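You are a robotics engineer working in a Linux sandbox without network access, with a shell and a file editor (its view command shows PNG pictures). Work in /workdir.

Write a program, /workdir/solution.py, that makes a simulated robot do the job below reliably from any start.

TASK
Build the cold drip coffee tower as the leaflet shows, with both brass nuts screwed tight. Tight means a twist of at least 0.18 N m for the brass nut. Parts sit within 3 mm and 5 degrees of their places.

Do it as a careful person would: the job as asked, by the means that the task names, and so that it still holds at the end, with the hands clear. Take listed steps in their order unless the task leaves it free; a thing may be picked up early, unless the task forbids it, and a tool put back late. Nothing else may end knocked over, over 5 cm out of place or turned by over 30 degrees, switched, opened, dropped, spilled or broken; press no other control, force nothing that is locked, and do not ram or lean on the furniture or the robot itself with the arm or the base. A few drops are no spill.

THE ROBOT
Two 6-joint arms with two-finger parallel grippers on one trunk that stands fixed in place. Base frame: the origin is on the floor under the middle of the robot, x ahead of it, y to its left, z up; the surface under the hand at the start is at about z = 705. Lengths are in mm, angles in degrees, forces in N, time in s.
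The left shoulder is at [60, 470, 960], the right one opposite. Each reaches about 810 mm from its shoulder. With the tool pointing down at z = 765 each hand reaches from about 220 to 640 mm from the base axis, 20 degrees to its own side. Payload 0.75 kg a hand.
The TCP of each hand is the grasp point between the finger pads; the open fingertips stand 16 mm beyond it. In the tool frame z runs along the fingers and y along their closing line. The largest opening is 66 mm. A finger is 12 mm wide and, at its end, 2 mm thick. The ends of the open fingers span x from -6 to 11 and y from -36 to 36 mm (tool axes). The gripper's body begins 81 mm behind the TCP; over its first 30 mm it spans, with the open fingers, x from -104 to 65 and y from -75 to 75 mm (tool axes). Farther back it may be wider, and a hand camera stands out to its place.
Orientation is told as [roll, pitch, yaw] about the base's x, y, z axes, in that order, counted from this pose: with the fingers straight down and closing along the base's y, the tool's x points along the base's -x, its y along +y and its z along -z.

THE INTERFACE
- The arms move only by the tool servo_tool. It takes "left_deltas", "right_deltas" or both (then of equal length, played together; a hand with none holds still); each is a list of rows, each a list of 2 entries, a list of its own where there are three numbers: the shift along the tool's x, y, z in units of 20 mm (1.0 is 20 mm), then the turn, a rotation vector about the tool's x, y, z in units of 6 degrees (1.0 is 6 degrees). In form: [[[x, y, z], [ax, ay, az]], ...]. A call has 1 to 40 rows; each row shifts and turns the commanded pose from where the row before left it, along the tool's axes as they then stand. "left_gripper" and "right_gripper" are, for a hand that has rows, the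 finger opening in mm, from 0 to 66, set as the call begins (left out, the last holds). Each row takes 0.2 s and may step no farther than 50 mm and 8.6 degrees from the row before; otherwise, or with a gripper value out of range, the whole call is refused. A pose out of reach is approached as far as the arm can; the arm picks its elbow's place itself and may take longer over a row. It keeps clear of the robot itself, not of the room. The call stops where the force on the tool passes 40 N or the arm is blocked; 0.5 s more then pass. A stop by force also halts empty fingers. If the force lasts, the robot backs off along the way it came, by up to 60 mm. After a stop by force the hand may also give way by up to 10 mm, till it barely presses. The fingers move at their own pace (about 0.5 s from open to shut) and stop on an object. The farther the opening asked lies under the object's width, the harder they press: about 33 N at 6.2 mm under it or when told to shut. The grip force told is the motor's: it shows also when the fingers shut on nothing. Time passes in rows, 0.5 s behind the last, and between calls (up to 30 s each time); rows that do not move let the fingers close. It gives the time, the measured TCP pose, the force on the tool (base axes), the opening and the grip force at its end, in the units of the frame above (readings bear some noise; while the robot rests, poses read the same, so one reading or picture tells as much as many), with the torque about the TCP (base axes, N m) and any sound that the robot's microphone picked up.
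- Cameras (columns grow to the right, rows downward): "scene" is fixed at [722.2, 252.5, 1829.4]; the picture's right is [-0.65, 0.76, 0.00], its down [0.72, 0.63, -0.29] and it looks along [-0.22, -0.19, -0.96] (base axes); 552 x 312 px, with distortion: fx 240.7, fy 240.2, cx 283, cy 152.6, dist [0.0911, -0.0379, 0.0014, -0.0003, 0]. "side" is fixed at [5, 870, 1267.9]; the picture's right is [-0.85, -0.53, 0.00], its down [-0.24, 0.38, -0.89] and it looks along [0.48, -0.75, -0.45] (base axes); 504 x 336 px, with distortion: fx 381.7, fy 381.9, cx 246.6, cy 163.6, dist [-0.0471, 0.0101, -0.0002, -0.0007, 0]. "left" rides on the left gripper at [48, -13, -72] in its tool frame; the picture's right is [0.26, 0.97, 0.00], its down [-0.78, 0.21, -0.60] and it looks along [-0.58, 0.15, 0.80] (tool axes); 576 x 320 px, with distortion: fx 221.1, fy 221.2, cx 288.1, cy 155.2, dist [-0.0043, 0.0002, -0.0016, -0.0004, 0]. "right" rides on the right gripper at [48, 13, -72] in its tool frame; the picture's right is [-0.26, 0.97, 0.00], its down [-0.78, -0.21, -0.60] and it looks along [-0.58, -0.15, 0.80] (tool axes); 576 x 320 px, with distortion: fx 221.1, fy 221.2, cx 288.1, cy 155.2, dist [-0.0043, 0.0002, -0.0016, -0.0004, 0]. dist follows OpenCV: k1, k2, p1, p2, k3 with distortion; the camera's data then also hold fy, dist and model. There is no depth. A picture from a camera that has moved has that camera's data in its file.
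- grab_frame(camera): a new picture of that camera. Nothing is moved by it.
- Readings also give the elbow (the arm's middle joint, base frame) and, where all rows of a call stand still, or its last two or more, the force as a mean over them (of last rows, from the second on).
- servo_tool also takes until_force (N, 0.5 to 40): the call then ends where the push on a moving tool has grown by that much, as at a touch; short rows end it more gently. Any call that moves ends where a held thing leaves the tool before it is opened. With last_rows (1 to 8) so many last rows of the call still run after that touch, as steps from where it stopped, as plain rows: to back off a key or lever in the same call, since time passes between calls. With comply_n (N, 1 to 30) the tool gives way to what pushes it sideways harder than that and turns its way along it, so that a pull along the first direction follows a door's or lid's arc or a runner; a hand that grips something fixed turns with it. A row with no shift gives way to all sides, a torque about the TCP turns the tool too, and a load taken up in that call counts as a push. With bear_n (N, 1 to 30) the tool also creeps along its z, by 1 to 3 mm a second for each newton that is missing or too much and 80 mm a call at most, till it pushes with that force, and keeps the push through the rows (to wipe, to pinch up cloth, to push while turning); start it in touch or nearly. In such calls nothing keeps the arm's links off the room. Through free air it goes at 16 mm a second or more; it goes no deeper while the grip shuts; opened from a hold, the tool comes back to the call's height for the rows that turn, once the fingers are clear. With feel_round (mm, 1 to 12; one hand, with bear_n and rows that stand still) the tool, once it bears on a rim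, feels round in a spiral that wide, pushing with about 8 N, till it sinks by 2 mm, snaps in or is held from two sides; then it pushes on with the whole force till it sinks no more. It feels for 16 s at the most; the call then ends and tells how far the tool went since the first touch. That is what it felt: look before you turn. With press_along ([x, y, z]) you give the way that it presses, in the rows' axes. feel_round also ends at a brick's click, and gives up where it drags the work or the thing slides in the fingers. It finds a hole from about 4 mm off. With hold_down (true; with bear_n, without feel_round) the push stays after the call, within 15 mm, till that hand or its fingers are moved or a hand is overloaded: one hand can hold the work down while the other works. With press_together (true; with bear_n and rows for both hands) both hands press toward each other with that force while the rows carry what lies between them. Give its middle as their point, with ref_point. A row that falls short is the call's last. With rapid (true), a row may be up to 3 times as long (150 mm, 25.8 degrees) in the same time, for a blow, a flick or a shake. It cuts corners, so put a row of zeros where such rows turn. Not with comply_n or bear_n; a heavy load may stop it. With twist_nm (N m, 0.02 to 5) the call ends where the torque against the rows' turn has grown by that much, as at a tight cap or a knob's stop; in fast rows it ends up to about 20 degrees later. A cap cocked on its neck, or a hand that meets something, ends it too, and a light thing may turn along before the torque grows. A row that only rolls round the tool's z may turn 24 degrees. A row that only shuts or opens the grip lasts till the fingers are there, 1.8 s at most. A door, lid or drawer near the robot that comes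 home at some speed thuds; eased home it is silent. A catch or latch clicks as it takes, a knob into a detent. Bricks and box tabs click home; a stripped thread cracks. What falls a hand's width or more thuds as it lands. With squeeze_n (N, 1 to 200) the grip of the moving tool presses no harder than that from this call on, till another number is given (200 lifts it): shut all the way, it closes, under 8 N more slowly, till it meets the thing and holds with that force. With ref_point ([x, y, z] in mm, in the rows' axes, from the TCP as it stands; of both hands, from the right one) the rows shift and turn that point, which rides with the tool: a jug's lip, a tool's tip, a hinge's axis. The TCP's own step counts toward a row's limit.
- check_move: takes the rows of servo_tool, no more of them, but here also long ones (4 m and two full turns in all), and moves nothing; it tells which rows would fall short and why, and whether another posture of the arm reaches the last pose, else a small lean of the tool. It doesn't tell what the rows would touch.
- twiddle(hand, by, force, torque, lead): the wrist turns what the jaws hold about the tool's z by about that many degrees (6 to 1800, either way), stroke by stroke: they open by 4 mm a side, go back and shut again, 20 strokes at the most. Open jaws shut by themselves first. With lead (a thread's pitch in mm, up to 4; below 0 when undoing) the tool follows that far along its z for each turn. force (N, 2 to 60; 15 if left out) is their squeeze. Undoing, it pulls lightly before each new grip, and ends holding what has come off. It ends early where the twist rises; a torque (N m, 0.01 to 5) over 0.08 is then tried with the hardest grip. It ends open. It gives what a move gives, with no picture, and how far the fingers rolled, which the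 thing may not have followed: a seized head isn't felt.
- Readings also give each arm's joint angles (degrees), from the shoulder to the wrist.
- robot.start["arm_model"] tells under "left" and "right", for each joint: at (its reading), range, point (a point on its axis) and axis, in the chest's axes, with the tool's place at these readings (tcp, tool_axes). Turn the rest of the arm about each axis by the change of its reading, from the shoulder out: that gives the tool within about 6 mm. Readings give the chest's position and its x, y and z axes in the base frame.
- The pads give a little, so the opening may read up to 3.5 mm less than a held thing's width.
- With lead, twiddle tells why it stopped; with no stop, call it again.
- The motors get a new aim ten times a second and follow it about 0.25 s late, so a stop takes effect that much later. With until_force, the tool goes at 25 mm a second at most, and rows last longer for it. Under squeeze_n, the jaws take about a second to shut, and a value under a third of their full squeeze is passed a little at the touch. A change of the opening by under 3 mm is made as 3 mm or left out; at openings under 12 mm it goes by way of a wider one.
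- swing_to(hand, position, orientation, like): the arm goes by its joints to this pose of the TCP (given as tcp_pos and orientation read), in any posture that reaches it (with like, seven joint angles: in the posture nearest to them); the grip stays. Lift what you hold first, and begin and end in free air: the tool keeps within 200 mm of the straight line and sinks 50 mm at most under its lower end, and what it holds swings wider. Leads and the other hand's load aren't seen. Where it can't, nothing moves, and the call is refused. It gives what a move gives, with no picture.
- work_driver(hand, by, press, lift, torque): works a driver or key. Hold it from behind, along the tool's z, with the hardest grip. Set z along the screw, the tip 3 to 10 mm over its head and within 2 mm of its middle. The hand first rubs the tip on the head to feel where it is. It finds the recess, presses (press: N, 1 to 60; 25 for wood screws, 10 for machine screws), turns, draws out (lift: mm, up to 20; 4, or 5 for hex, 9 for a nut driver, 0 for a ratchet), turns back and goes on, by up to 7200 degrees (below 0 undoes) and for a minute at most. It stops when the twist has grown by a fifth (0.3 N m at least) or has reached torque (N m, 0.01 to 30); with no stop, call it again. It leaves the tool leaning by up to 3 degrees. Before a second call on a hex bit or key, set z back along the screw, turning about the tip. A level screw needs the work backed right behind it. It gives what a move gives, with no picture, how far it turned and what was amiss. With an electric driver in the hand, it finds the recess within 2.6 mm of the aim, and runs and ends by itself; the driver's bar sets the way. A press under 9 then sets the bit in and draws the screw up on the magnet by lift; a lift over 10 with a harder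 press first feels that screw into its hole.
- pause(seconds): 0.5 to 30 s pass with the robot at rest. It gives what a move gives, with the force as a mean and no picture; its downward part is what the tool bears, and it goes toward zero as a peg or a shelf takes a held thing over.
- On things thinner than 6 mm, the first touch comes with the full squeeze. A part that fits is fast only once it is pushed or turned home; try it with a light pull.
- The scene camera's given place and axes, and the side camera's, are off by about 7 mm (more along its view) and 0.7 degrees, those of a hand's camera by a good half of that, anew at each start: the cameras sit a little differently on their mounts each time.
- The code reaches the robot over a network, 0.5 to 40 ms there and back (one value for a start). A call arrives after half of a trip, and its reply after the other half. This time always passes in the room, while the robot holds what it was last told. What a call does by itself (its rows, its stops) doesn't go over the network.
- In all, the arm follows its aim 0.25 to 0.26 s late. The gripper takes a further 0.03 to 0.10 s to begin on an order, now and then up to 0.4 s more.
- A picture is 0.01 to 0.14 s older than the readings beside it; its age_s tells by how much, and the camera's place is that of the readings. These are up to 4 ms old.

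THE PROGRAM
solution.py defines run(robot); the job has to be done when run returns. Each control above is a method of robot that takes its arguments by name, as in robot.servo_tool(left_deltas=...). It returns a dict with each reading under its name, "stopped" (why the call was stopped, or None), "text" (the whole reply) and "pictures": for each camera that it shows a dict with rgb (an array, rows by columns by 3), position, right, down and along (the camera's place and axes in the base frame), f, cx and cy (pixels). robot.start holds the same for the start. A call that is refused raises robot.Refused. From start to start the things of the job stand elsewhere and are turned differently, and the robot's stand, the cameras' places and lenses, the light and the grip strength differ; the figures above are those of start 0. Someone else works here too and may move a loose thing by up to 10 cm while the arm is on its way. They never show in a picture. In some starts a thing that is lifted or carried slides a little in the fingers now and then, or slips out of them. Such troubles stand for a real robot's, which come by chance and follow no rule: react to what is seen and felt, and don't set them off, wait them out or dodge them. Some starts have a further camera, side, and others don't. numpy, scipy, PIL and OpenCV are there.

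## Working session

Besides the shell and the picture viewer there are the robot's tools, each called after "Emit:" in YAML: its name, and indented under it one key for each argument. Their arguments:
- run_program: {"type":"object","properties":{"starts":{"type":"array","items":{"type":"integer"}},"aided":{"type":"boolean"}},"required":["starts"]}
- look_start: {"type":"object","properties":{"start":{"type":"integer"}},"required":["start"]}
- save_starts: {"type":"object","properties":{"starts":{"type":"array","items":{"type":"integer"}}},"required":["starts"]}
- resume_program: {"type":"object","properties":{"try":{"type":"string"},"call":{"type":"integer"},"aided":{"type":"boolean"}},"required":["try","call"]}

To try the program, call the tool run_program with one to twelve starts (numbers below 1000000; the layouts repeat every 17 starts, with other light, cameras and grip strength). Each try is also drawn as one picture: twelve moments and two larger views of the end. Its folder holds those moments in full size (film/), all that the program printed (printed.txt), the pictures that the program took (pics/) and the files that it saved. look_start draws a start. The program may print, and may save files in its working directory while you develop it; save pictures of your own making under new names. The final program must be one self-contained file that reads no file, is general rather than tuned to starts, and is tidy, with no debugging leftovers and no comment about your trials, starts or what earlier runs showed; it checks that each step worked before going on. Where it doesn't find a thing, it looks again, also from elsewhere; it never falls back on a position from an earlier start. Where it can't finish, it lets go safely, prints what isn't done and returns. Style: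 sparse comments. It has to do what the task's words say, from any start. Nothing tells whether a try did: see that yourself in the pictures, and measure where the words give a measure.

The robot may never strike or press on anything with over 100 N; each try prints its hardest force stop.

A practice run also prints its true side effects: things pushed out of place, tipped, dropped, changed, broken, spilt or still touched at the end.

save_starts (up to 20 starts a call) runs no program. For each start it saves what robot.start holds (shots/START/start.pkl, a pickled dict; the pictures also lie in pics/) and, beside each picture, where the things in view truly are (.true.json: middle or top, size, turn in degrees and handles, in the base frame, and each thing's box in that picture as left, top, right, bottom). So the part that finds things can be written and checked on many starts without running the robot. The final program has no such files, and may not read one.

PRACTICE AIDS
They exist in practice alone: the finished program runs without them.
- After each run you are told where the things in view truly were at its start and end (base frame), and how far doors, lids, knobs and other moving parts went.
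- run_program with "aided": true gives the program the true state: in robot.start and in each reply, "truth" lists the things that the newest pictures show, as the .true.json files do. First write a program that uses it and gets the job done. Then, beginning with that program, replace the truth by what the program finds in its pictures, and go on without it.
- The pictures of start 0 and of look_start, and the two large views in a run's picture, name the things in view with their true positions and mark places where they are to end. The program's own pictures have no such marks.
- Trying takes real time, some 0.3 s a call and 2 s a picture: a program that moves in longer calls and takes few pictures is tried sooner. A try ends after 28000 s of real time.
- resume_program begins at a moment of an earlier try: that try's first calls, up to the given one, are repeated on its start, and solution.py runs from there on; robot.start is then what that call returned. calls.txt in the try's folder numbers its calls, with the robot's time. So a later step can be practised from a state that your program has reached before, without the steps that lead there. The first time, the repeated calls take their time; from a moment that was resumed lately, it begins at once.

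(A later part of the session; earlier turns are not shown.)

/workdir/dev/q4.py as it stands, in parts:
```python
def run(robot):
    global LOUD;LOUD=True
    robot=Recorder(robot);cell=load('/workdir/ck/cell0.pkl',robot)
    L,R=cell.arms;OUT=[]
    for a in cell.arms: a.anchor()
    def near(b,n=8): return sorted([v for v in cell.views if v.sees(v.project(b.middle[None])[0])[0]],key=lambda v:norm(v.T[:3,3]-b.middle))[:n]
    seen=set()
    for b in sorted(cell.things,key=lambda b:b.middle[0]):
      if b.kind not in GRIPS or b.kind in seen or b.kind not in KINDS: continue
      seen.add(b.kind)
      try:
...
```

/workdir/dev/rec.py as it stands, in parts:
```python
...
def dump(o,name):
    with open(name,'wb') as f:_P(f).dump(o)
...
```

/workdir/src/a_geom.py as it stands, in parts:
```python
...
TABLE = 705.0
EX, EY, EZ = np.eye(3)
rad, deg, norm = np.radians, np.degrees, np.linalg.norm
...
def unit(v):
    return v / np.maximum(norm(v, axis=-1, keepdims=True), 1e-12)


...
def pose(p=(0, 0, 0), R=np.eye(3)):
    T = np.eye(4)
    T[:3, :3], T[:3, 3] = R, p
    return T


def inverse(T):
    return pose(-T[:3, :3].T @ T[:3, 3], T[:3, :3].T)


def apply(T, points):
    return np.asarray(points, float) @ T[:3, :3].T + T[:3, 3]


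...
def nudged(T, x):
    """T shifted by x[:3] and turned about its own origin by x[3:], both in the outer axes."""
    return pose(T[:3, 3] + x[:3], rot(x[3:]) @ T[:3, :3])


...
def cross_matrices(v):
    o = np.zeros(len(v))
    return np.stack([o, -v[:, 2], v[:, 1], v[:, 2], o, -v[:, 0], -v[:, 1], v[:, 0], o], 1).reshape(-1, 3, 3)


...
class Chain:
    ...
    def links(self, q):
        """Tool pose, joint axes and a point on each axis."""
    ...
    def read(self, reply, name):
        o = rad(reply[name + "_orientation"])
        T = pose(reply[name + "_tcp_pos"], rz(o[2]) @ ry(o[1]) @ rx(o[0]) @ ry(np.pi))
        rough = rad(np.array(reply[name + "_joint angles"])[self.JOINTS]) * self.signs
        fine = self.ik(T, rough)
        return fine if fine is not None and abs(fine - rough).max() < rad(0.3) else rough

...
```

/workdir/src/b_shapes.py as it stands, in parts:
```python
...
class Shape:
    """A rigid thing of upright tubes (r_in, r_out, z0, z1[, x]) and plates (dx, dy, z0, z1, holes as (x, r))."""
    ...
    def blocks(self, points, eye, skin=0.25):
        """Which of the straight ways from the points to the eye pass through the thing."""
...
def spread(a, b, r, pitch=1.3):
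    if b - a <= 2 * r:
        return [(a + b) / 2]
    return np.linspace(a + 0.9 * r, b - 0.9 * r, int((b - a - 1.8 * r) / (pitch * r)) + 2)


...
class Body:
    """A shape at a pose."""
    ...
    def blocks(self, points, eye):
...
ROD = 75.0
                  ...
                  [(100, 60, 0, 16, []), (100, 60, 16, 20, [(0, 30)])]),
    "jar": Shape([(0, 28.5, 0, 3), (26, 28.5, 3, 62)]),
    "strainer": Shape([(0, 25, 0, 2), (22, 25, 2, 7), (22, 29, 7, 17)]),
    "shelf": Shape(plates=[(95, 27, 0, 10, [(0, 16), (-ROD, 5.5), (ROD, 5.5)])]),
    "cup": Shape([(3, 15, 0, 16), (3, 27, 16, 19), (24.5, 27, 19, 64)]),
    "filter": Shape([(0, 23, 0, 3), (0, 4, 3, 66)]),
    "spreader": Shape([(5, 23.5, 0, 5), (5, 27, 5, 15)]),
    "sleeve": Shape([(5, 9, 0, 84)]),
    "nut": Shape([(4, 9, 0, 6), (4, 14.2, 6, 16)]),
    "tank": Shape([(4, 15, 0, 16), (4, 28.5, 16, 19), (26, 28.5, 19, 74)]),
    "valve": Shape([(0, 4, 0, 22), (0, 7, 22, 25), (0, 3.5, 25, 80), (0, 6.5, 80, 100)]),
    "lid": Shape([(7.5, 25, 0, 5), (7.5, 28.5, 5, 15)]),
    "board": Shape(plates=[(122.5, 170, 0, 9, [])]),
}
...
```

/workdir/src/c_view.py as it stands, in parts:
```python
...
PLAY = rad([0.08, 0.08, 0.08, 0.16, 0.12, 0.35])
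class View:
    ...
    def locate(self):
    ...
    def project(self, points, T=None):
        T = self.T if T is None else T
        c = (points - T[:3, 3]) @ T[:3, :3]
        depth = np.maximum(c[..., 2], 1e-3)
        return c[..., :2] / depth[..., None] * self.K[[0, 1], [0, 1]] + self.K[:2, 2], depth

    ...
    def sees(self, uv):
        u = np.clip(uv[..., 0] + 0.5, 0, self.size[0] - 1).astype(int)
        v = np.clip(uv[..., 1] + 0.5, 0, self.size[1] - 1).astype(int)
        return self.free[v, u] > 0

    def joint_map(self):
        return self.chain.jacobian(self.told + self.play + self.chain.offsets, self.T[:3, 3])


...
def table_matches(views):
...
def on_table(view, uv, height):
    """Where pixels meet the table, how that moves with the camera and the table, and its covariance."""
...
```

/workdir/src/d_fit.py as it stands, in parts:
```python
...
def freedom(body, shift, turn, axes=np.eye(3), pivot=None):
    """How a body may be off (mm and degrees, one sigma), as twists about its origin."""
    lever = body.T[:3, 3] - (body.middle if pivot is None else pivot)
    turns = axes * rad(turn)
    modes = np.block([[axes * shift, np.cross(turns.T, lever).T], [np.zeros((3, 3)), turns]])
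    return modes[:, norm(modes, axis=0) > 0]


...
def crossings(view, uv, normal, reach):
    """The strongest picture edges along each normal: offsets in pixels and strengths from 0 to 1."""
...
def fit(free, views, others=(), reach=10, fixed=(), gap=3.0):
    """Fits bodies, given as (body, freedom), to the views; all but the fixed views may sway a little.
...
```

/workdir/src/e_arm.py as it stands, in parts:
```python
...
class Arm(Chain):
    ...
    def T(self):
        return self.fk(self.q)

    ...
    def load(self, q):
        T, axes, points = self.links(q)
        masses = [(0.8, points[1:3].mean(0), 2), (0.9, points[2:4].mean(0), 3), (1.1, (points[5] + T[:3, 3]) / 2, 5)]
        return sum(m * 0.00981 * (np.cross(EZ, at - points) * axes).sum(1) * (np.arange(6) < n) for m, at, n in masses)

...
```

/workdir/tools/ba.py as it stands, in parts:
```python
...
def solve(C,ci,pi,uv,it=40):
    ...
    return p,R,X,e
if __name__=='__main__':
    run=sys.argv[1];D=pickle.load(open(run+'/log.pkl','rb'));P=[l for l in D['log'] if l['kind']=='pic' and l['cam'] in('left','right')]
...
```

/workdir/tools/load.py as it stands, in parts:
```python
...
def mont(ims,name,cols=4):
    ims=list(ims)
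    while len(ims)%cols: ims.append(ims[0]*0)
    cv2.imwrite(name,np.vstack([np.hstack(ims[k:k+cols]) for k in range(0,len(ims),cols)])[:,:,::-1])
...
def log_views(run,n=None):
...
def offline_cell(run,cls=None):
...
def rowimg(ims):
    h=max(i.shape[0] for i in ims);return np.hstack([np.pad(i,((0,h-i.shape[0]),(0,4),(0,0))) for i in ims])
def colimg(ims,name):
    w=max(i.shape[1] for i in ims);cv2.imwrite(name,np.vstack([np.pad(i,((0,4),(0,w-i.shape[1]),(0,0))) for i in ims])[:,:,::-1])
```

View /workdir/v/a.png

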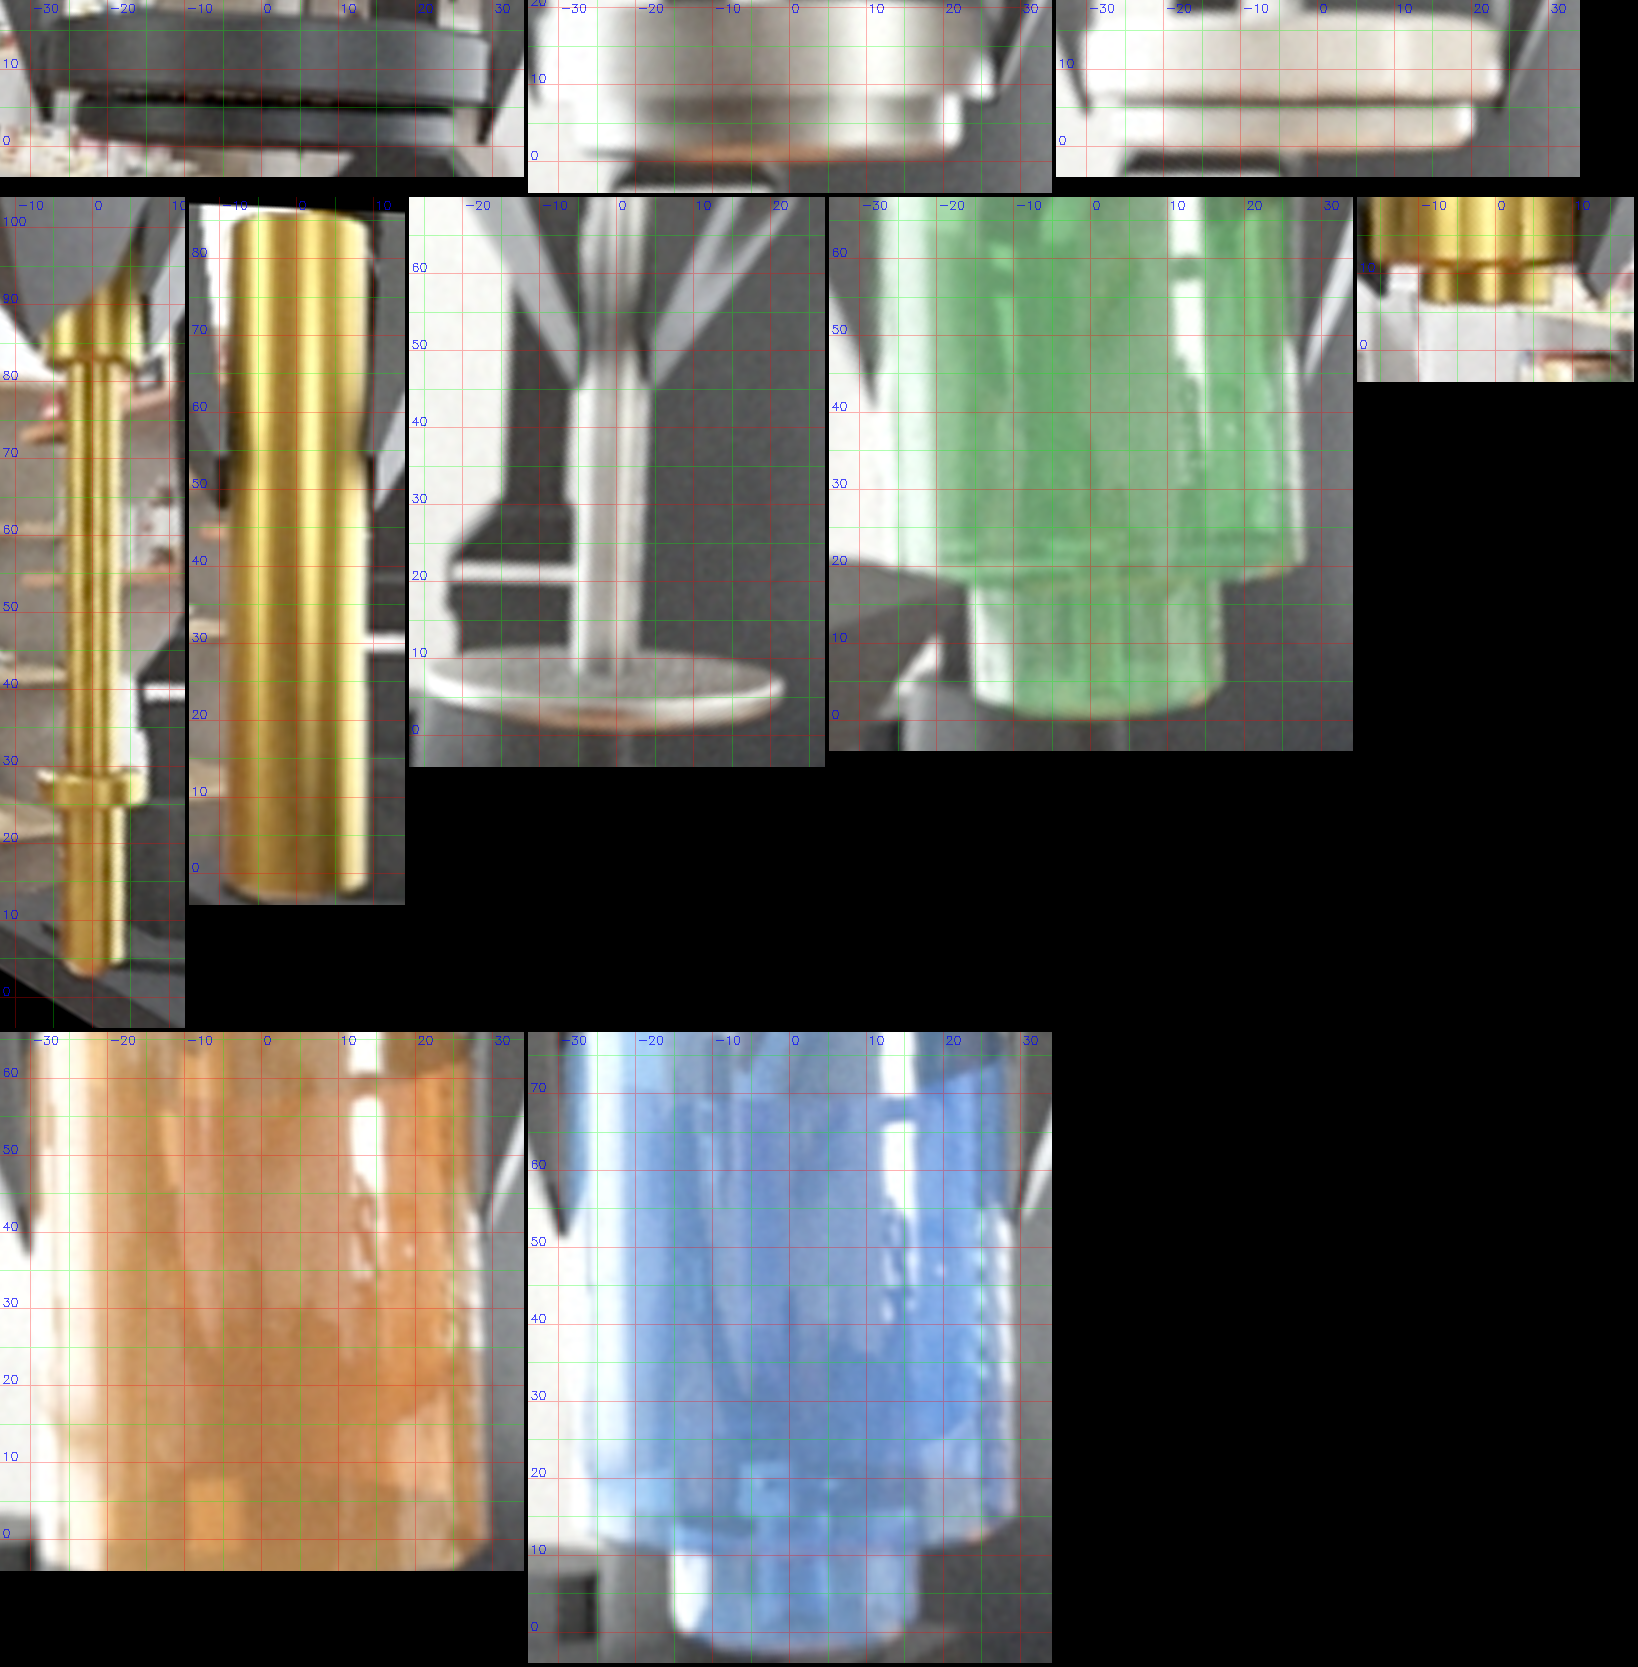

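```bash
cd /workdir && python - <<'E'
s=open('src/b_shapes.py').read()
a=s.index('    "jar": Shape');b=s.index('    "board": Shape')
s=s[:a]+'''    "jar": Shape([(0, 28.5, 0, 3), (26, 28.5, 3, 62)]),
    "strainer": Shape([(0, 24.7, 0, 2), (21.5, 24.7, 2, 7), (21.5, 29, 7, 17)]),
    "shelf": Shape(plates=[(95, 27, 0, 10, [(0, 17.5), (-ROD, 5.5), (ROD, 5.5)])]),
    "cup": Shape([(3, 16.3, 0, 16), (3, 27, 16, 19), (24.5, 27, 19, 64)]),
    "filter": Shape([(0, 23, 0, 3), (0, 4, 3, 66)]),
    "spreader": Shape([(5, 23.3, 0, 5.5), (5, 27, 5.5, 15)]),
    "sleeve": Shape([(5, 9, 0, 84)]),
    "nut": Shape([(4, 8.5, 0, 5), (4, 14, 5, 16)]),
    "tank": Shape([(4, 16.3, 0, 14), (4, 28.5, 14, 17), (26, 28.5, 17, 74)]),
    "valve": Shape([(0, 4, 0, 22), (0, 7, 22, 26), (0, 3.5, 26, 79), (0, 6.3, 79, 100)]),
    "lid": Shape([(7.2, 24.8, 0, 5.5), (7.2, 28.5, 5.5, 15)]),
'''+s[b:]
open('src/b_shapes.py','w').write(s)
E
cat >> tools/load.py <<'E'
def hough(pairs,R,Z,s=.25,x0=0,vis=True):
    r,z=np.meshgrid(R,Z);H=np.zeros(r.shape);N=H+1e-9
    for v,b in pairs:
        g=[cv2.Sobel(v.smooth,-1,1-k,k,ksize=1) for k in(0,1)];eye=apply(inverse(b.T),v.T[:3,3]);h=np.zeros(r.shape);n=h.copy()
        for a in np.linspace(0,2*np.pi,60,endpoint=False):
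            P=np.stack([x0+r*np.cos(a),r*np.sin(a),z],-1);uv=v.project(apply(b.T,P))[0];t=unit(v.project(apply(b.T,P+[-.1*np.sin(a),.1*np.cos(a),0]))[0]-uv)
            gx,gy=[cv2.remap(x,uv.astype(np.float32),None,cv2.INTER_LINEAR) for x in g]
            m=norm(gx*t[...,1:]-gy*t[...,:1],axis=2);w=v.sees(uv)*1.
            if vis: w*=~b.shape.blocks(P.reshape(-1,3),eye,1.5).reshape(r.shape)
            h+=w*np.sqrt(m);n+=w
        H+=h;N+=n
    return H/(N+12)
def heat(H,R,Z,sh,px=10,x0=0):
    s=R[1]-R[0];k=px*s;im=cv2.applyColorMap(np.uint8(255*np.clip((H/H.max()-.25)/.75,0,1)),cv2.COLORMAP_INFERNO)[::-1,:,::-1]
    im=cv2.resize(np.ascontiguousarray(im),None,fx=k,fy=k,interpolation=cv2.INTER_CUBIC)
    for r,z,x in sh.rings:
        if x==x0:cv2.drawMarker(im,(int((r-R[0]+s/2)*px),int((Z[-1]-z+s/2)*px)),(0,255,255),0,7)
    return im
def peaks(H,R,Z,n=9):
    from scipy.ndimage import maximum_filter
    i,j=np.nonzero(H==maximum_filter(H,7));o=np.argsort(-H[i,j])[:n]
    return ' '.join(f'({R[j[k]]:.1f},{Z[i[k]]:.1f}|{H[i[k],j[k]]:.1f})' for k in o)
E
cat > /tmp/a.py <<'E'
exec(open('tools/load.py').read())
O=load('runs/016_start0/out.pkl');M={};PP={}
for k in dict.fromkeys(o[0] for o in O):
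    pairs=[];ds=[]
    for o in O:
        if o[0]!=k:continue
        best=None
        for t in range(4):
            b=Body(k,o[3]);fit([(b,freedom(b,(3.5,3.5,3.5),(2,2,0 if k!='shelf' else 2),b.T[:3,:3]))],[o[2]],fixed=[o[2]],reach=16)
            if best is None or b.score>best.score:best=b
        b=best;pairs.append((o[2],b));ds.append(f'{o[1]}:{b.score:.2f}{(b.middle-apply(o[3],b.shape.middle)).round(1)}'.replace('  ',' '))
    PP[k]=pairs;print(k,*ds[1:])
    R=np.arange(1,{'valve':11,'sleeve':12,'nut':18,'filter':26,'shelf':22}.get(k,32),.25);Z=np.arange(-3,b.shape.height+3,.25)
    H=hough(pairs,R,Z);M[k]=heat(H,R,Z,b.shape,8);print('   ',peaks(H,R,Z))
dump(PP,'ck/PP.pkl')
colimg([rowimg([M[k] for k in ks]) for ks in(('lid','strainer','spreader','nut','shelf'),('valve','sleeve','filter','cup','jar','tank'))],'v/a.png')
E
python /tmp/a.py
```

```text
lid open:0.76[1.2 1.9 0.5] own:0.67[3.5 0.9 0.9] 35:0.70[ 0.1 -5. -0.4] 0:0.68[ 0.4 -3.4 2.3] -30:0.61[-0.3 -0.6 4.5]
    (7.5,15.0|8.3) (28.5,15.0|8.2) (24.8,0.0|7.3) (3.0,-0.2|7.0) (6.8,-0.2|6.9) (28.8,4.8|6.6) (25.0,5.8|6.4) (21.5,0.0|6.4) (12.5,0.0|5.8)
filter open:0.73[-0.5 -0.4 -0.5] own:0.67[ 2.1 -1. -0.8] 35:0.61[-3.4 4.6 1.2] 0:0.64[-6.2 3.  6.4] -30:0.46[-0.3 -3.3 4.8]
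    (4.0,66.0|9.2) (2.5,67.5|8.7) (23.0,3.2|7.9) (4.2,42.2|5.7) (8.5,17.0|5.4) (9.5,15.0|5.4) (4.5,26.0|5.3) (5.8,15.0|5.3) (7.2,17.0|5.3)
valve open:0.63[-1.5 -1.1 1.4] own:0.66[ 2.9 2.7 -1.4] 35:0.61[-0.5 -0.8 0.4] 0:0.58[-2.8 -4.1 3.6] -30:0.56[0.4 0.7 3. ]
    (7.2,25.8|7.9) (4.0,5.2|7.2) (3.8,80.0|7.1) (3.8,1.5|7.0) (6.2,100.0|7.0) (6.8,81.0|6.9) (3.5,26.0|6.8) (6.5,79.2|6.8) (1.0,81.0|6.4)
cup open:0.76[-0.6 -0.5 -0.2] own:0.63[ 1.4 0.2 -0.1] 35:0.55[-3.3 0.3 2. ] 0:0.64[-3.2 1.4 5.5] -30:0.66[-3.4 0.5 8.2]
    (27.0,64.0|9.0) (24.8,64.2|7.7) (1.0,1.0|7.0) (3.0,-0.2|6.7) (16.2,0.2|6.6) (12.5,-1.2|6.3) (27.2,16.5|6.2) (24.0,62.8|6.2) (6.8,22.0|6.1)
nut open:0.62[-0.5 1.2 0.1] own:0.62[ 2.5 -1.4 0.7] 35:0.58[ 3.1 -4.8 4. ] 0:0.48[-3.9 -0.6 5.4] -30:0.53[ 4.1 -1.8 6. ]
    (4.2,16.0|11.4) (1.0,4.8|9.7) (2.8,4.8|8.3) (8.0,0.0|7.9) (4.0,0.0|7.8) (1.0,18.8|7.4) (13.8,16.0|7.3) (1.0,-1.5|7.1) (1.0,12.8|7.1)
sleeve open:0.67[-0.1 -1.4 2.8] own:0.70[-0.1 1.2 1.2] 35:0.66[-3.6 -2.2 1.6] 0:0.71[-5. -2.7 -1.3] -30:0.61[-1.1 -1.4 4.8]
    (1.0,-1.0|8.8) (1.0,80.8|8.6) (1.0,3.0|8.4) (6.2,0.8|8.3) (4.2,83.2|8.3) (9.0,83.8|7.9) (1.8,79.2|7.8) (3.8,-0.5|7.8) (9.2,0.8|7.8)
strainer open:0.74[0.2 0.3 0. ] own:0.69[-0.3 -0.7 -0.2] 35:0.68[-3.7 -1.2 1.8] 0:0.52[ 1.3 -0.2 3.5] -30:0.70[-2.8 -2.4 6.2]
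    (21.8,17.0|9.9) (29.0,17.0|9.1) (23.0,15.2|7.1) (23.0,0.5|7.0) (10.8,2.0|6.7) (8.2,1.8|6.5) (1.2,8.5|6.5) (28.8,6.8|6.4) (12.5,2.0|6.3)
shelf open:0.80[ 0.1 -1.6 -0.3] own:0.68[ 0.5 2.4 -0.4] 35:0.67[-4.  0.7 0.3] 0:0.70[-2.6 1.7 2.4] -30:0.70[-2.8 0.8 4.1]
    (17.0,0.5|7.7) (17.8,10.0|7.5) (1.0,10.5|6.4) (1.0,11.8|5.9) (12.8,5.8|5.6) (8.8,10.0|5.4) (18.8,6.2|5.4) (13.5,-1.8|5.4) (14.5,-1.2|5.4)
spreader open:0.79[-2.1 1.6 -0.7] own:0.70[ 2. -0.5 -0. ] 35:0.65[-4.3 2.1 0.6] 0:0.74[-3.7 1.1 3.8] -30:0.73[-4.1 0.8 4.7]
    (4.8,14.8|11.1) (27.0,15.0|10.4) (17.2,5.5|10.0) (18.8,5.5|10.0) (15.8,5.5|10.0) (14.8,5.5|10.0) (22.8,5.8|9.9) (11.2,5.5|9.8) (1.5,7.8|9.7)
jar open:0.68[0. 0.3 0.6] own:0.61[ 4. -2. -0.4] 35:0.56[-0.4 3.1 0.2] 0:0.69[-1.6 4.1 1.6] -30:0.69[-3.4 2.9 4.2]
    (28.5,62.0|7.4) (28.5,0.0|7.1) (26.8,62.5|6.5) (20.2,-2.8|5.3) (25.2,60.8|5.2) (23.2,-2.0|4.9) (1.0,12.8|4.3) (29.0,4.5|4.3) (25.8,3.5|4.2)
tank open:0.76[-1.3 -0.2 0.5] own:0.65[ 1. -0.3 0.7] 35:0.58[-3.3 2.4 1.1] 0:0.62[-5.  5.7 2. ] -30:0.65[-6.3 1.4 5.4]
    (28.5,74.0|8.1) (14.5,-0.2|7.4) (1.0,1.2|7.1) (4.8,-0.2|7.0) (6.5,-3.0|6.9) (11.0,-1.8|6.9) (28.2,14.2|6.4) (1.5,-1.8|6.3) (7.0,18.8|6.2)
```

View /workdir/v/a.png

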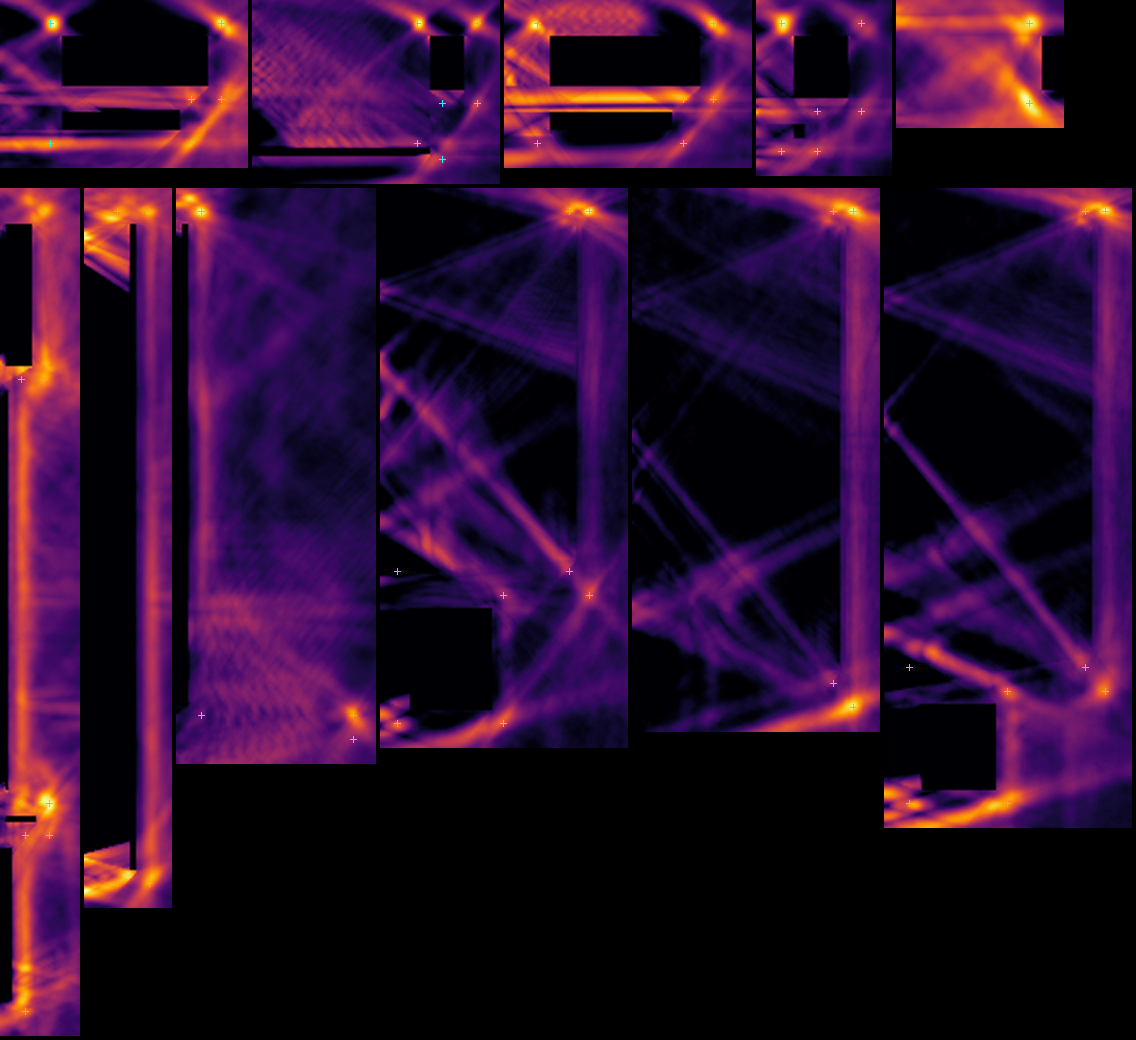

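```bash
cd /workdir && python - <<'E'
s=open('src/b_shapes.py').read()
s=s.replace('"jar": Shape([(0, 28.5, 0, 3), (26, 28.5, 3, 62)])','"jar": Shape([(0, 28.5, 0, 3), (26.3, 28.5, 3, 62)])')
s=s.replace('(21.5, 24.7, 2, 7), (21.5, 29, 7, 17)','(21.8, 24.7, 2, 7), (21.8, 29, 7, 17)')
s=s.replace('(24.5, 27, 19, 64)','(24.7, 27, 19, 64)').replace('(26, 28.5, 17, 74)','(26.2, 28.5, 17, 74)')
s=s.replace('(5, 23.3, 0, 5.5), (5, 27, 5.5, 15)','(4.8, 23.3, 0, 5.5), (4.8, 27, 5.5, 15)')
s=s.replace('(4, 8.5, 0, 5), (4, 14, 5, 16)','(4.2, 8.3, 0, 5), (4.2, 14, 5, 16)').replace('(5, 9, 0, 84)','(4.8, 9, 0, 84)')
s=s.replace('(7.2, 24.8, 0, 5.5), (7.2, 28.5, 5.5, 15)','(7.4, 24.8, 0, 5.3), (7.4, 28.5, 5.3, 15)')
s=s.replace('(0, 6.3, 79, 100)','(0, 6.5, 79.5, 100)').replace('(0, 3.5, 26, 79)','(0, 3.5, 26, 79.5)')
open('src/b_shapes.py','w').write(s)
E
cat > /tmp/b.py <<'E'
exec(open('tools/load.py').read())
def basis(v):
    c=v.chain;q=v.told;T,axes,points=c.links(q+c.offsets)
    masses=[(0.8,points[1:3].mean(0),2),(0.9,points[2:4].mean(0),3),(1.1,T[:3,3]-110*T[:3,2]-18*T[:3,0],6)]
    l=sum(m*0.00981*(np.cross(EZ,at-points)*axes).sum(1)*(np.arange(6)<n) for m,at,n in masses)
    return np.c_[np.diag(l)[:,1:],np.diag(np.tanh(l/SOFT))[:,3:]],l
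SOFT=.05
def cal2(chains,views,matches,fs,play=PLAY):
    n,first=len(views),12*len(chains);nf=8
    sigma=np.r_[np.tile(np.r_[[rad(2.5)]*6,[2.5]*3,[rad(0.4)]*3],len(chains)),np.tile(play,n),np.tile(fs,len(chains)),0.5];x=np.zeros(len(sigma));f0=first+6*n
    for c in chains:c.offsets=np.zeros(6);c.mount=c.told_mount
    for v in views:v.play=np.zeros(6);v.locate()
    for turn in range(16):
        H,g,counts=np.zeros((6*n+1,)*2),np.zeros(6*n+1),np.zeros(n,int);cost=0
        for i,j,a,b in matches:
            A,B=on_table(views[i],a,TABLE+x[-1]),on_table(views[j],b,TABLE+x[-1]);white=np.linalg.inv(np.linalg.cholesky(A[3]+B[3]))
            r=(white@(A[0]-B[0])[:,:,None])[:,:,0];J=white@np.concatenate([A[1],-B[1],(A[2]-B[2])[:,:,None]],2);miss=norm(r,axis=1)
            w=np.repeat((1+(miss/max(1.5,60*0.55**turn))**2)**-2/4,2);cost+=(miss**2/(1+(miss/1.5)**2)).sum()/4
            J,cols=J.reshape(-1,13),np.r_[6*i:6*i+6,6*j:6*j+6,6*n];H[np.ix_(cols,cols)]+=J.T*w@J;g[cols]+=J.T*w@r.ravel();counts[[i,j]]+=(miss<2).sum()
        G=np.zeros((6*n+1,len(x)));G[-1,-1]=1
        for i,v in enumerate(views):
            rows,c=slice(6*i,6*i+6),chains.index(v.chain);k=12*c
            G[rows,k:k+6]=G[rows,first+6*i:first+6*i+6]=v.joint_map();G[rows,k+6:k+12]=np.kron(np.eye(2),v.tool[:3,:3]);G[rows,f0+nf*c:f0+nf*c+nf]=v.joint_map()@basis(v)[0]
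        Hh=G.T@H@G+np.diag(sigma**-2);x-=np.linalg.solve(Hh,G.T@g+x/sigma**2)
        for k,c in enumerate(chains): c.offsets=x[12*k:12*k+6].copy();c.mount=nudged(c.told_mount,x[12*k+6:12*k+12])
        for i,v in enumerate(views):
            c=chains.index(v.chain);v.play=x[first+6*i:first+6*i+6]+basis(v)[0]@x[f0+nf*c:f0+nf*c+nf];v.locate()
    s=np.sqrt(np.diag(np.linalg.inv(Hh)))
    print(' cost %.1f prior %.1f'%(cost,((x/sigma)**2).sum()),'play',deg(x[first:f0].reshape(-1,6).std(0)),'table',x[-1].round(2))
    for c in(0,1):print('   flex',deg(x[f0+nf*c:f0+nf*c+nf]),'+-',deg(s[f0+nf*c:f0+nf*c+nf]),'off',deg(x[12*c:12*c+6]),x[12*c+6:12*c+9])
    return counts,x
if __name__=='__main__':
  cell=load('ck/cell0.pkl');O=load('runs/016_start0/out.pkl')
  X=[o[2] for o in O if o[1] in('hover','own',35)]
  for v in X:v.chain=cell.arms[v.chain.name=='right']
  V=cell.views+X
  if not os.path.exists('ck/M16.pkl'):pickle.dump(table_matches(V),open('ck/M16.pkl','wb'))
  M=pickle.load(open('ck/M16.pkl','rb'))
  for fs in([1e-4]*8,[.3,.3,1,1,1]+[1e-4]*3,[1e-4]*5+[.5]*3,[.3,.3,1,1,1,.5,.5,.5]):
    c,x=cal2(cell.arms,V,M,rad(fs))
  print(c)
E
python /tmp/b.py
```

```text
 cost 1646.3 prior 51.9 play [0.02 0.02 0.02 0.07 0.06 0.14] table 0.01
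   flex [ 0.  0. -0.  0. -0.  0.  0. -0.] +- [0. 0. 0. 0. 0. 0. 0. 0.] off [-1.43  0.33 -0.07  1.58 -2.38 -1.2 ] [ 0.53 -1.18 -0.6 ]
   flex [ 0.  0.  0.  0.  0. -0.  0.  0.] +- [0. 0. 0. 0. 0. 0. 0. 0.] off [-1.09  0.08  0.24  1.1   1.26  1.54] [-0.11  3.75 -4.6 ]
 cost 1633.1 prior 93.3 play [0.03 0.02 0.03 0.08 0.09 0.18] table 0.06
   flex [ 0.03  0.09 -0.   -0.02 -1.8   0.    0.   -0.  ] +- [0.02 0.07 0.16 0.16 0.83 0.   0.   0.  ] off [-1.54 -0.1  -0.22  1.6  -2.44 -1.35] [ 0.23 -1.05  0.17]
   flex [ 0.04  0.02  0.18  0.16  0.31 -0.    0.    0.  ] +- [0.02 0.15 0.2  0.24 0.8  0.   0.   0.  ] off [-1.07 -0.61  0.45  1.11  1.23  1.52] [-0.73  3.61 -3.3 ]
 cost 1630.5 prior 101.8 play [0.03 0.03 0.03 0.08 0.09 0.2 ] table -0.1
   flex [ 0.    0.   -0.   -0.   -0.    0.06  0.07 -0.43] +- [0.   0.   0.   0.   0.   0.05 0.04 0.14] off [-1.51  0.24  0.02  1.62 -2.34 -1.44] [ 0.3  -0.94  0.16]
   flex [ 0.    0.    0.    0.    0.   -0.01  0.01  0.06] +- [0.   0.   0.   0.   0.   0.06 0.05 0.14] off [-1.06  0.09  0.26  1.1   1.25  1.53] [-0.16  3.74 -4.55]
 cost 1623.6 prior 97.6 play [0.03 0.03 0.03 0.08 0.09 0.19] table 0.03
   flex [ 0.04  0.15 -0.25 -0.58 -0.86  0.15  0.2  -0.38] +- [0.02 0.07 0.2  0.26 0.96 0.07 0.07 0.16] off [-1.57 -0.25 -0.46  1.62 -2.38 -1.5 ] [ 0.43 -1.04  0.16]
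   flex [ 0.05  0.02  0.24  0.14  0.07 -0.02  0.01  0.08] +- [0.02 0.15 0.25 0.37 0.96 0.07 0.09 0.16] off [-1.03 -0.65  0.47  1.12  1.23  1.51] [-0.89  3.57 -3.17]
[ 63 346 136 366 114  96 140 466 188 156 160 137  45 308 140 315 132 103  69 413 143 156 118  64   0 184 282  41 415  59  10 186  74  18 407 102   0 265  22  10 140 278  41 432 101   0  41  29   7 423  55  13 386 190
 197 277 169]
```

```bash
cd /workdir && cat > /tmp/c.py <<'E'
src=open('/tmp/b.py').read().split("if __name__")[0]
src=src.replace("        G=np.zeros((6*n+1,len(x)))","""        cc=0;RES=[]
        for (i,Ri,Ci),(j,Rj,Cj) in CROSS:
            A,B=views[i].T@Ri,views[j].T@Rj;r=np.r_[A[:3,3]-B[:3,3],np.cross(B[:3,2],A[:3,2])];W=np.linalg.inv(4*(Ci+Cj)+np.diag([.3]*3+[1e-4,1e-4,1e3]))
            def JJ(v,T):
                J=np.eye(6);J[:3,3:]=-cross_matrices((T[:3,3]-v.T[:3,3])[None])[0];return J
            J=np.c_[JJ(views[i],A),-JJ(views[j],B)];m=r@W@r;w=1/(1+m/(12 if turn>6 else 200))**2;cc+=m/(1+m/12);RES.append(r[:3])
            cols=np.r_[6*i:6*i+6,6*j:6*j+6];H[np.ix_(cols,cols)]+=w*J.T@W@J;g[cols]+=w*J.T@W@r
        G=np.zeros((6*n+1,len(x)))""").replace("' cost %.1f prior %.1f'%(cost,","' cost %.1f cross %.1f prior %.1f'%(cost,cc,")
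exec(src)
cell=load('ck/cell0.pkl');O=load('runs/016_start0/out.pkl');PP=load('ck/PP.pkl')
V=list(cell.views);CROSS=[]
for k,pairs in PP.items():
    e=[]
    for v,b in pairs[2:]:
        v.chain=cell.arms[v.chain.name=='right'];m=b.shape.middle;e.append((len(V),inverse(v.T)@b.T@pose(m),b.spread));V.append(v)
        J=np.eye(6);J[:3,3:]=-cross_matrices((b.middle-b.T[:3,3])[None])[0];e[-1]=e[-1][:2]+(J@b.spread@J.T,)
    CROSS+=[(e[0],x) for x in e[1:]]
M=pickle.load(open('runs/012_start0/M.pkl','rb'))
for fs in([1e-4]*8,[.3,.3,1,1,1]+[1e-4]*3,[1e-4]*5+[.5]*3,[.3,.3,1,1,1,.5,.5,.5]):
    c,x=cal2(cell.arms,V,M,rad(fs),PLAY/2)
E
python /tmp/c.py
```

```text
 cost 719.1 cross 172.1 prior 36.3 play [0.01 0.01 0.01 0.02 0.01 0.04] table 0.03
   flex [ 0. -0.  0.  0. -0.  0.  0. -0.] +- [0. 0. 0. 0. 0. 0. 0. 0.] off [-1.32  0.71 -0.44  1.54 -2.36 -1.07] [ 2.15 -2.35 -2.45]
   flex [ 0. -0.  0. -0.  0. -0. -0.  0.] +- [0. 0. 0. 0. 0. 0. 0. 0.] off [-1.22  0.26  0.16  1.11  1.21  1.51] [ 0.79  4.04 -5.96]
 cost 716.6 cross 167.8 prior 34.1 play [0.01 0.01 0.01 0.02 0.01 0.03] table 0.02
   flex [ 0.01 -0.11  0.22  0.29 -0.09 -0.   -0.   -0.  ] +- [0.02 0.09 0.15 0.17 0.8  0.   0.   0.  ] off [-1.33  0.53  0.08  1.49 -2.32 -1.08] [ 2.13 -2.39 -1.69]
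   flex [ 0.04 -0.1   0.11  0.18  0.36 -0.    0.    0.  ] +- [0.02 0.09 0.16 0.18 0.83 0.   0.   0.  ] off [-1.23 -0.42  0.93  1.14  1.16  1.47] [ 0.89  4.25 -4.96]
 cost 717.8 cross 171.4 prior 36.3 play [0.01 0.01 0.01 0.02 0.01 0.04] table 0.03
   flex [ 0.   -0.    0.    0.    0.    0.02  0.02 -0.04] +- [0.   0.   0.   0.   0.   0.04 0.03 0.1 ] off [-1.3   0.72 -0.46  1.55 -2.35 -1.09] [ 2.14 -2.34 -2.41]
   flex [ 0.   -0.    0.   -0.    0.   -0.05 -0.02  0.03] +- [0.   0.   0.   0.   0.   0.04 0.03 0.11] off [-1.22  0.28  0.16  1.12  1.17  1.46] [ 0.85  4.04 -5.97]
 cost 716.5 cross 165.4 prior 34.3 play [0.01 0.01 0.01 0.02 0.01 0.03] table 0.06
   flex [ 0.   -0.08  0.26  0.36  0.05 -0.03 -0.03 -0.04] +- [0.02 0.09 0.19 0.27 0.97 0.05 0.06 0.12] off [-1.33  0.59 -0.06  1.48 -2.33 -1.08] [ 2.14 -2.42 -1.67]
   flex [ 0.05 -0.08  0.29 -0.    0.23 -0.07  0.04  0.05] +- [0.02 0.1  0.21 0.31 0.97 0.05 0.07 0.13] off [-1.24 -0.43  0.84  1.14  1.13  1.44] [ 0.99  4.15 -5.  ]
```

```bash
cd /workdir && cat > /tmp/a.py <<'E'
exec(open('tools/load.py').read())
ims=[];D=[]
for s in range(6):
    cell,TR=offline_cell(f'012_start{s}');S,C,V,_=log_views(f'012_start{s}')
    for k,a in enumerate(cell.arms):
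        vs=cell.views[12*k:12*k+12];med=np.median([v.rgb for v in vs],0).astype(np.uint8)
        D.append(dict(med=med,mount=a.mount,K=vs[0].K,op=vs[0].opening,side=a.side,more=[(v.rgb,v.opening) for v in V[16*k+12:16*k+16]]))
        if s<2:ims.append(cv2.resize((255*(med[70:240,120:456]/255.)**.6).astype(np.uint8),None,fx=2.6,fy=2.6,interpolation=cv2.INTER_CUBIC))
pickle.dump(D,open('ck/fing.pkl','wb'));mont(ims,'v/a.png',2);print([d['op'] for d in D])
E
python /tmp/a.py
```

```text
[66.0, 66.0, 66.0, 66.0, 66.0, 66.0, 66.1, 66.1, 66.1, 66.1, 66.0, 66.0]
```

View /workdir/v/a.png

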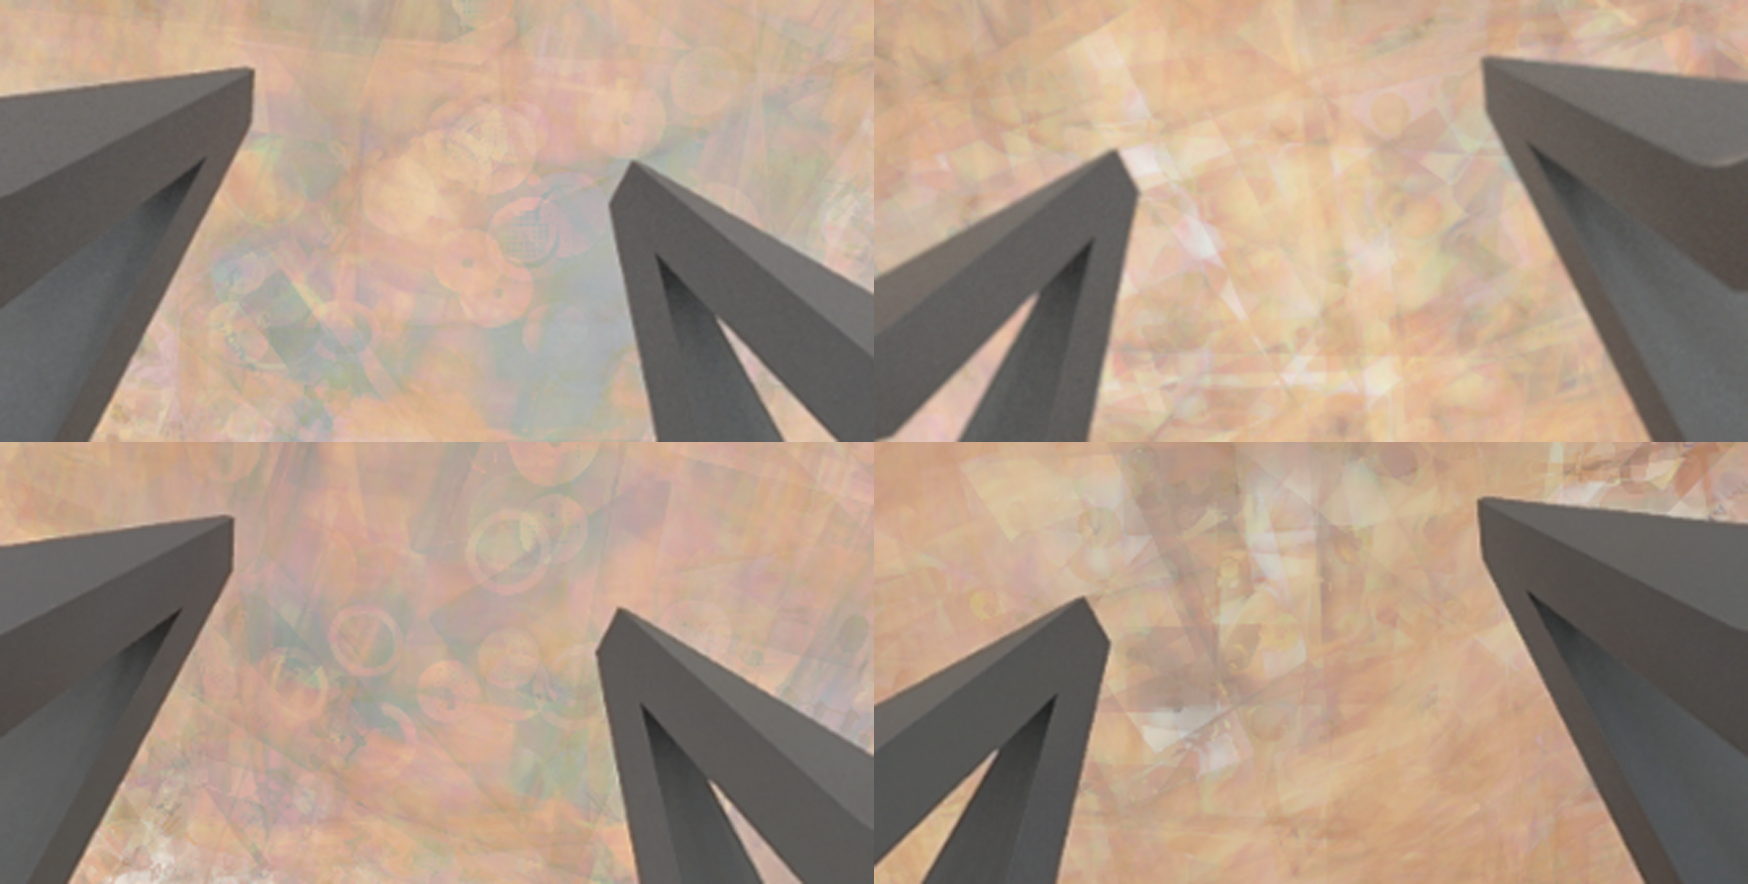

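```bash
cd /workdir && cat > /tmp/a.py <<'E'
exec(open('tools/load.py').read())
from scipy.optimize import least_squares
D=pickle.load(open('ck/fing.pkl','rb'))
class PV:
    def __init__(s,rgb): s.smooth=cv2.GaussianBlur(rgb.astype(np.float32),(0,0),.5);s.grain=15
    def sees(s,uv): return np.ones(uv.shape[:-1],bool)
IM=[(i,PV(im),op) for i,d in enumerate(D) for im,op in [(d['med'],d['op'])]+d['more'][:2]]
# A(top edge start) A2(top edge end) B C (tip edge) D (lower edge end)
p0=np.array([12,9,-10, 8,2,16, 8,0,16,-2,0,16,-11,3.5,-12.])
def pts(p,op):
    P=p[:15].reshape(5,3);o=[];t=[]
    for s in(1,-1):
        Q=(P+[0,op/2,0])*[1,s,1]
        for a,b,n in((0,1,14),(2,3,5),(3,4,14)):
            u=np.linspace(.15,.85,n)[:,None];o.append(Q[a]+(Q[b]-Q[a])*u);t.append(np.tile(Q[b]-Q[a],(n,1)))
    return np.vstack(o),np.vstack(t)
def proj(d,dx,X):
    c=(X-d['mount'][:3,3]-dx)@d['mount'][:3,:3];return (c@d['K'].T)[:,:2]/c[:,2:]
p=np.r_[p0,np.zeros(36)]
for reach in(12,12,8,6,4,3,3,2):
    obs=[]
    for i,v,op in IM:
        X,t=pts(p,op);dx=p[15+3*i:18+3*i];uv=proj(D[i],dx,X);n=unit(proj(D[i],dx,X+t*.01)-uv)[:,::-1]*[1,-1]
        pl,st=crossings(v,uv,n,reach);obs.append((uv+n*pl[:,:1],n,st[:,0]**2*(1 if op>60 else .5)))
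    def f(p):
        r=[]
        for (i,v,op),(e,n,w) in zip(IM,obs): r.append(w*((proj(D[i],p[15+3*i:18+3*i],pts(p,op)[0])-e)*n).sum(1))
        return np.r_[np.concatenate(r),(p[:15]-p0)*.05,(p[[2,14]]-p0[[2,14]])*10,p[15:]*.25]
    R=least_squares(f,p,loss='cauchy',f_scale=.5 if reach<7 else 2);p=R.x
print(p[:15].reshape(5,3),np.median(abs(R.fun)));print(p[15:].reshape(-1,3).T);print(p[15:].reshape(-1,3).std(0))
ims=[]
for i,v,op in IM[:6]:
    im=cv2.resize(v.smooth[70:240,120:456].astype(np.uint8),None,fx=1.7,fy=1.7)
    for q in (proj(D[i],p[15+3*i:18+3*i],pts(p,op)[0])-[120,70]+.5)*1.7-.5: cv2.circle(im,(int(q[0]*8),int(q[1]*8)),8,(0,255,0),-1,16,3)
    ims.append(im)
mont(ims,'v/a.png',3)
E
python /tmp/a.py
```

```text
[[ 13.07  13.11 -10.  ]
 [  7.33   1.16  17.96]
 [  9.35   0.18  17.23]
 [ -2.4    0.05  16.79]
 [-12.47   2.79 -12.  ]] 0.07427805928264639
[[-0.03  0.73  0.25 -0.   -0.98  0.38 -1.41 -0.27 -1.11  0.18  2.41  0.49]
 [-0.93 -0.09 -1.35 -0.08 -0.53 -0.15 -0.65 -0.65 -0.58  0.04 -0.97 -0.2 ]
 [-0.81 -0.26  0.22 -0.11  2.15  0.27  0.99  0.05  0.66 -0.83 -2.19 -0.58]]
[0.96 0.41 1.03]
```

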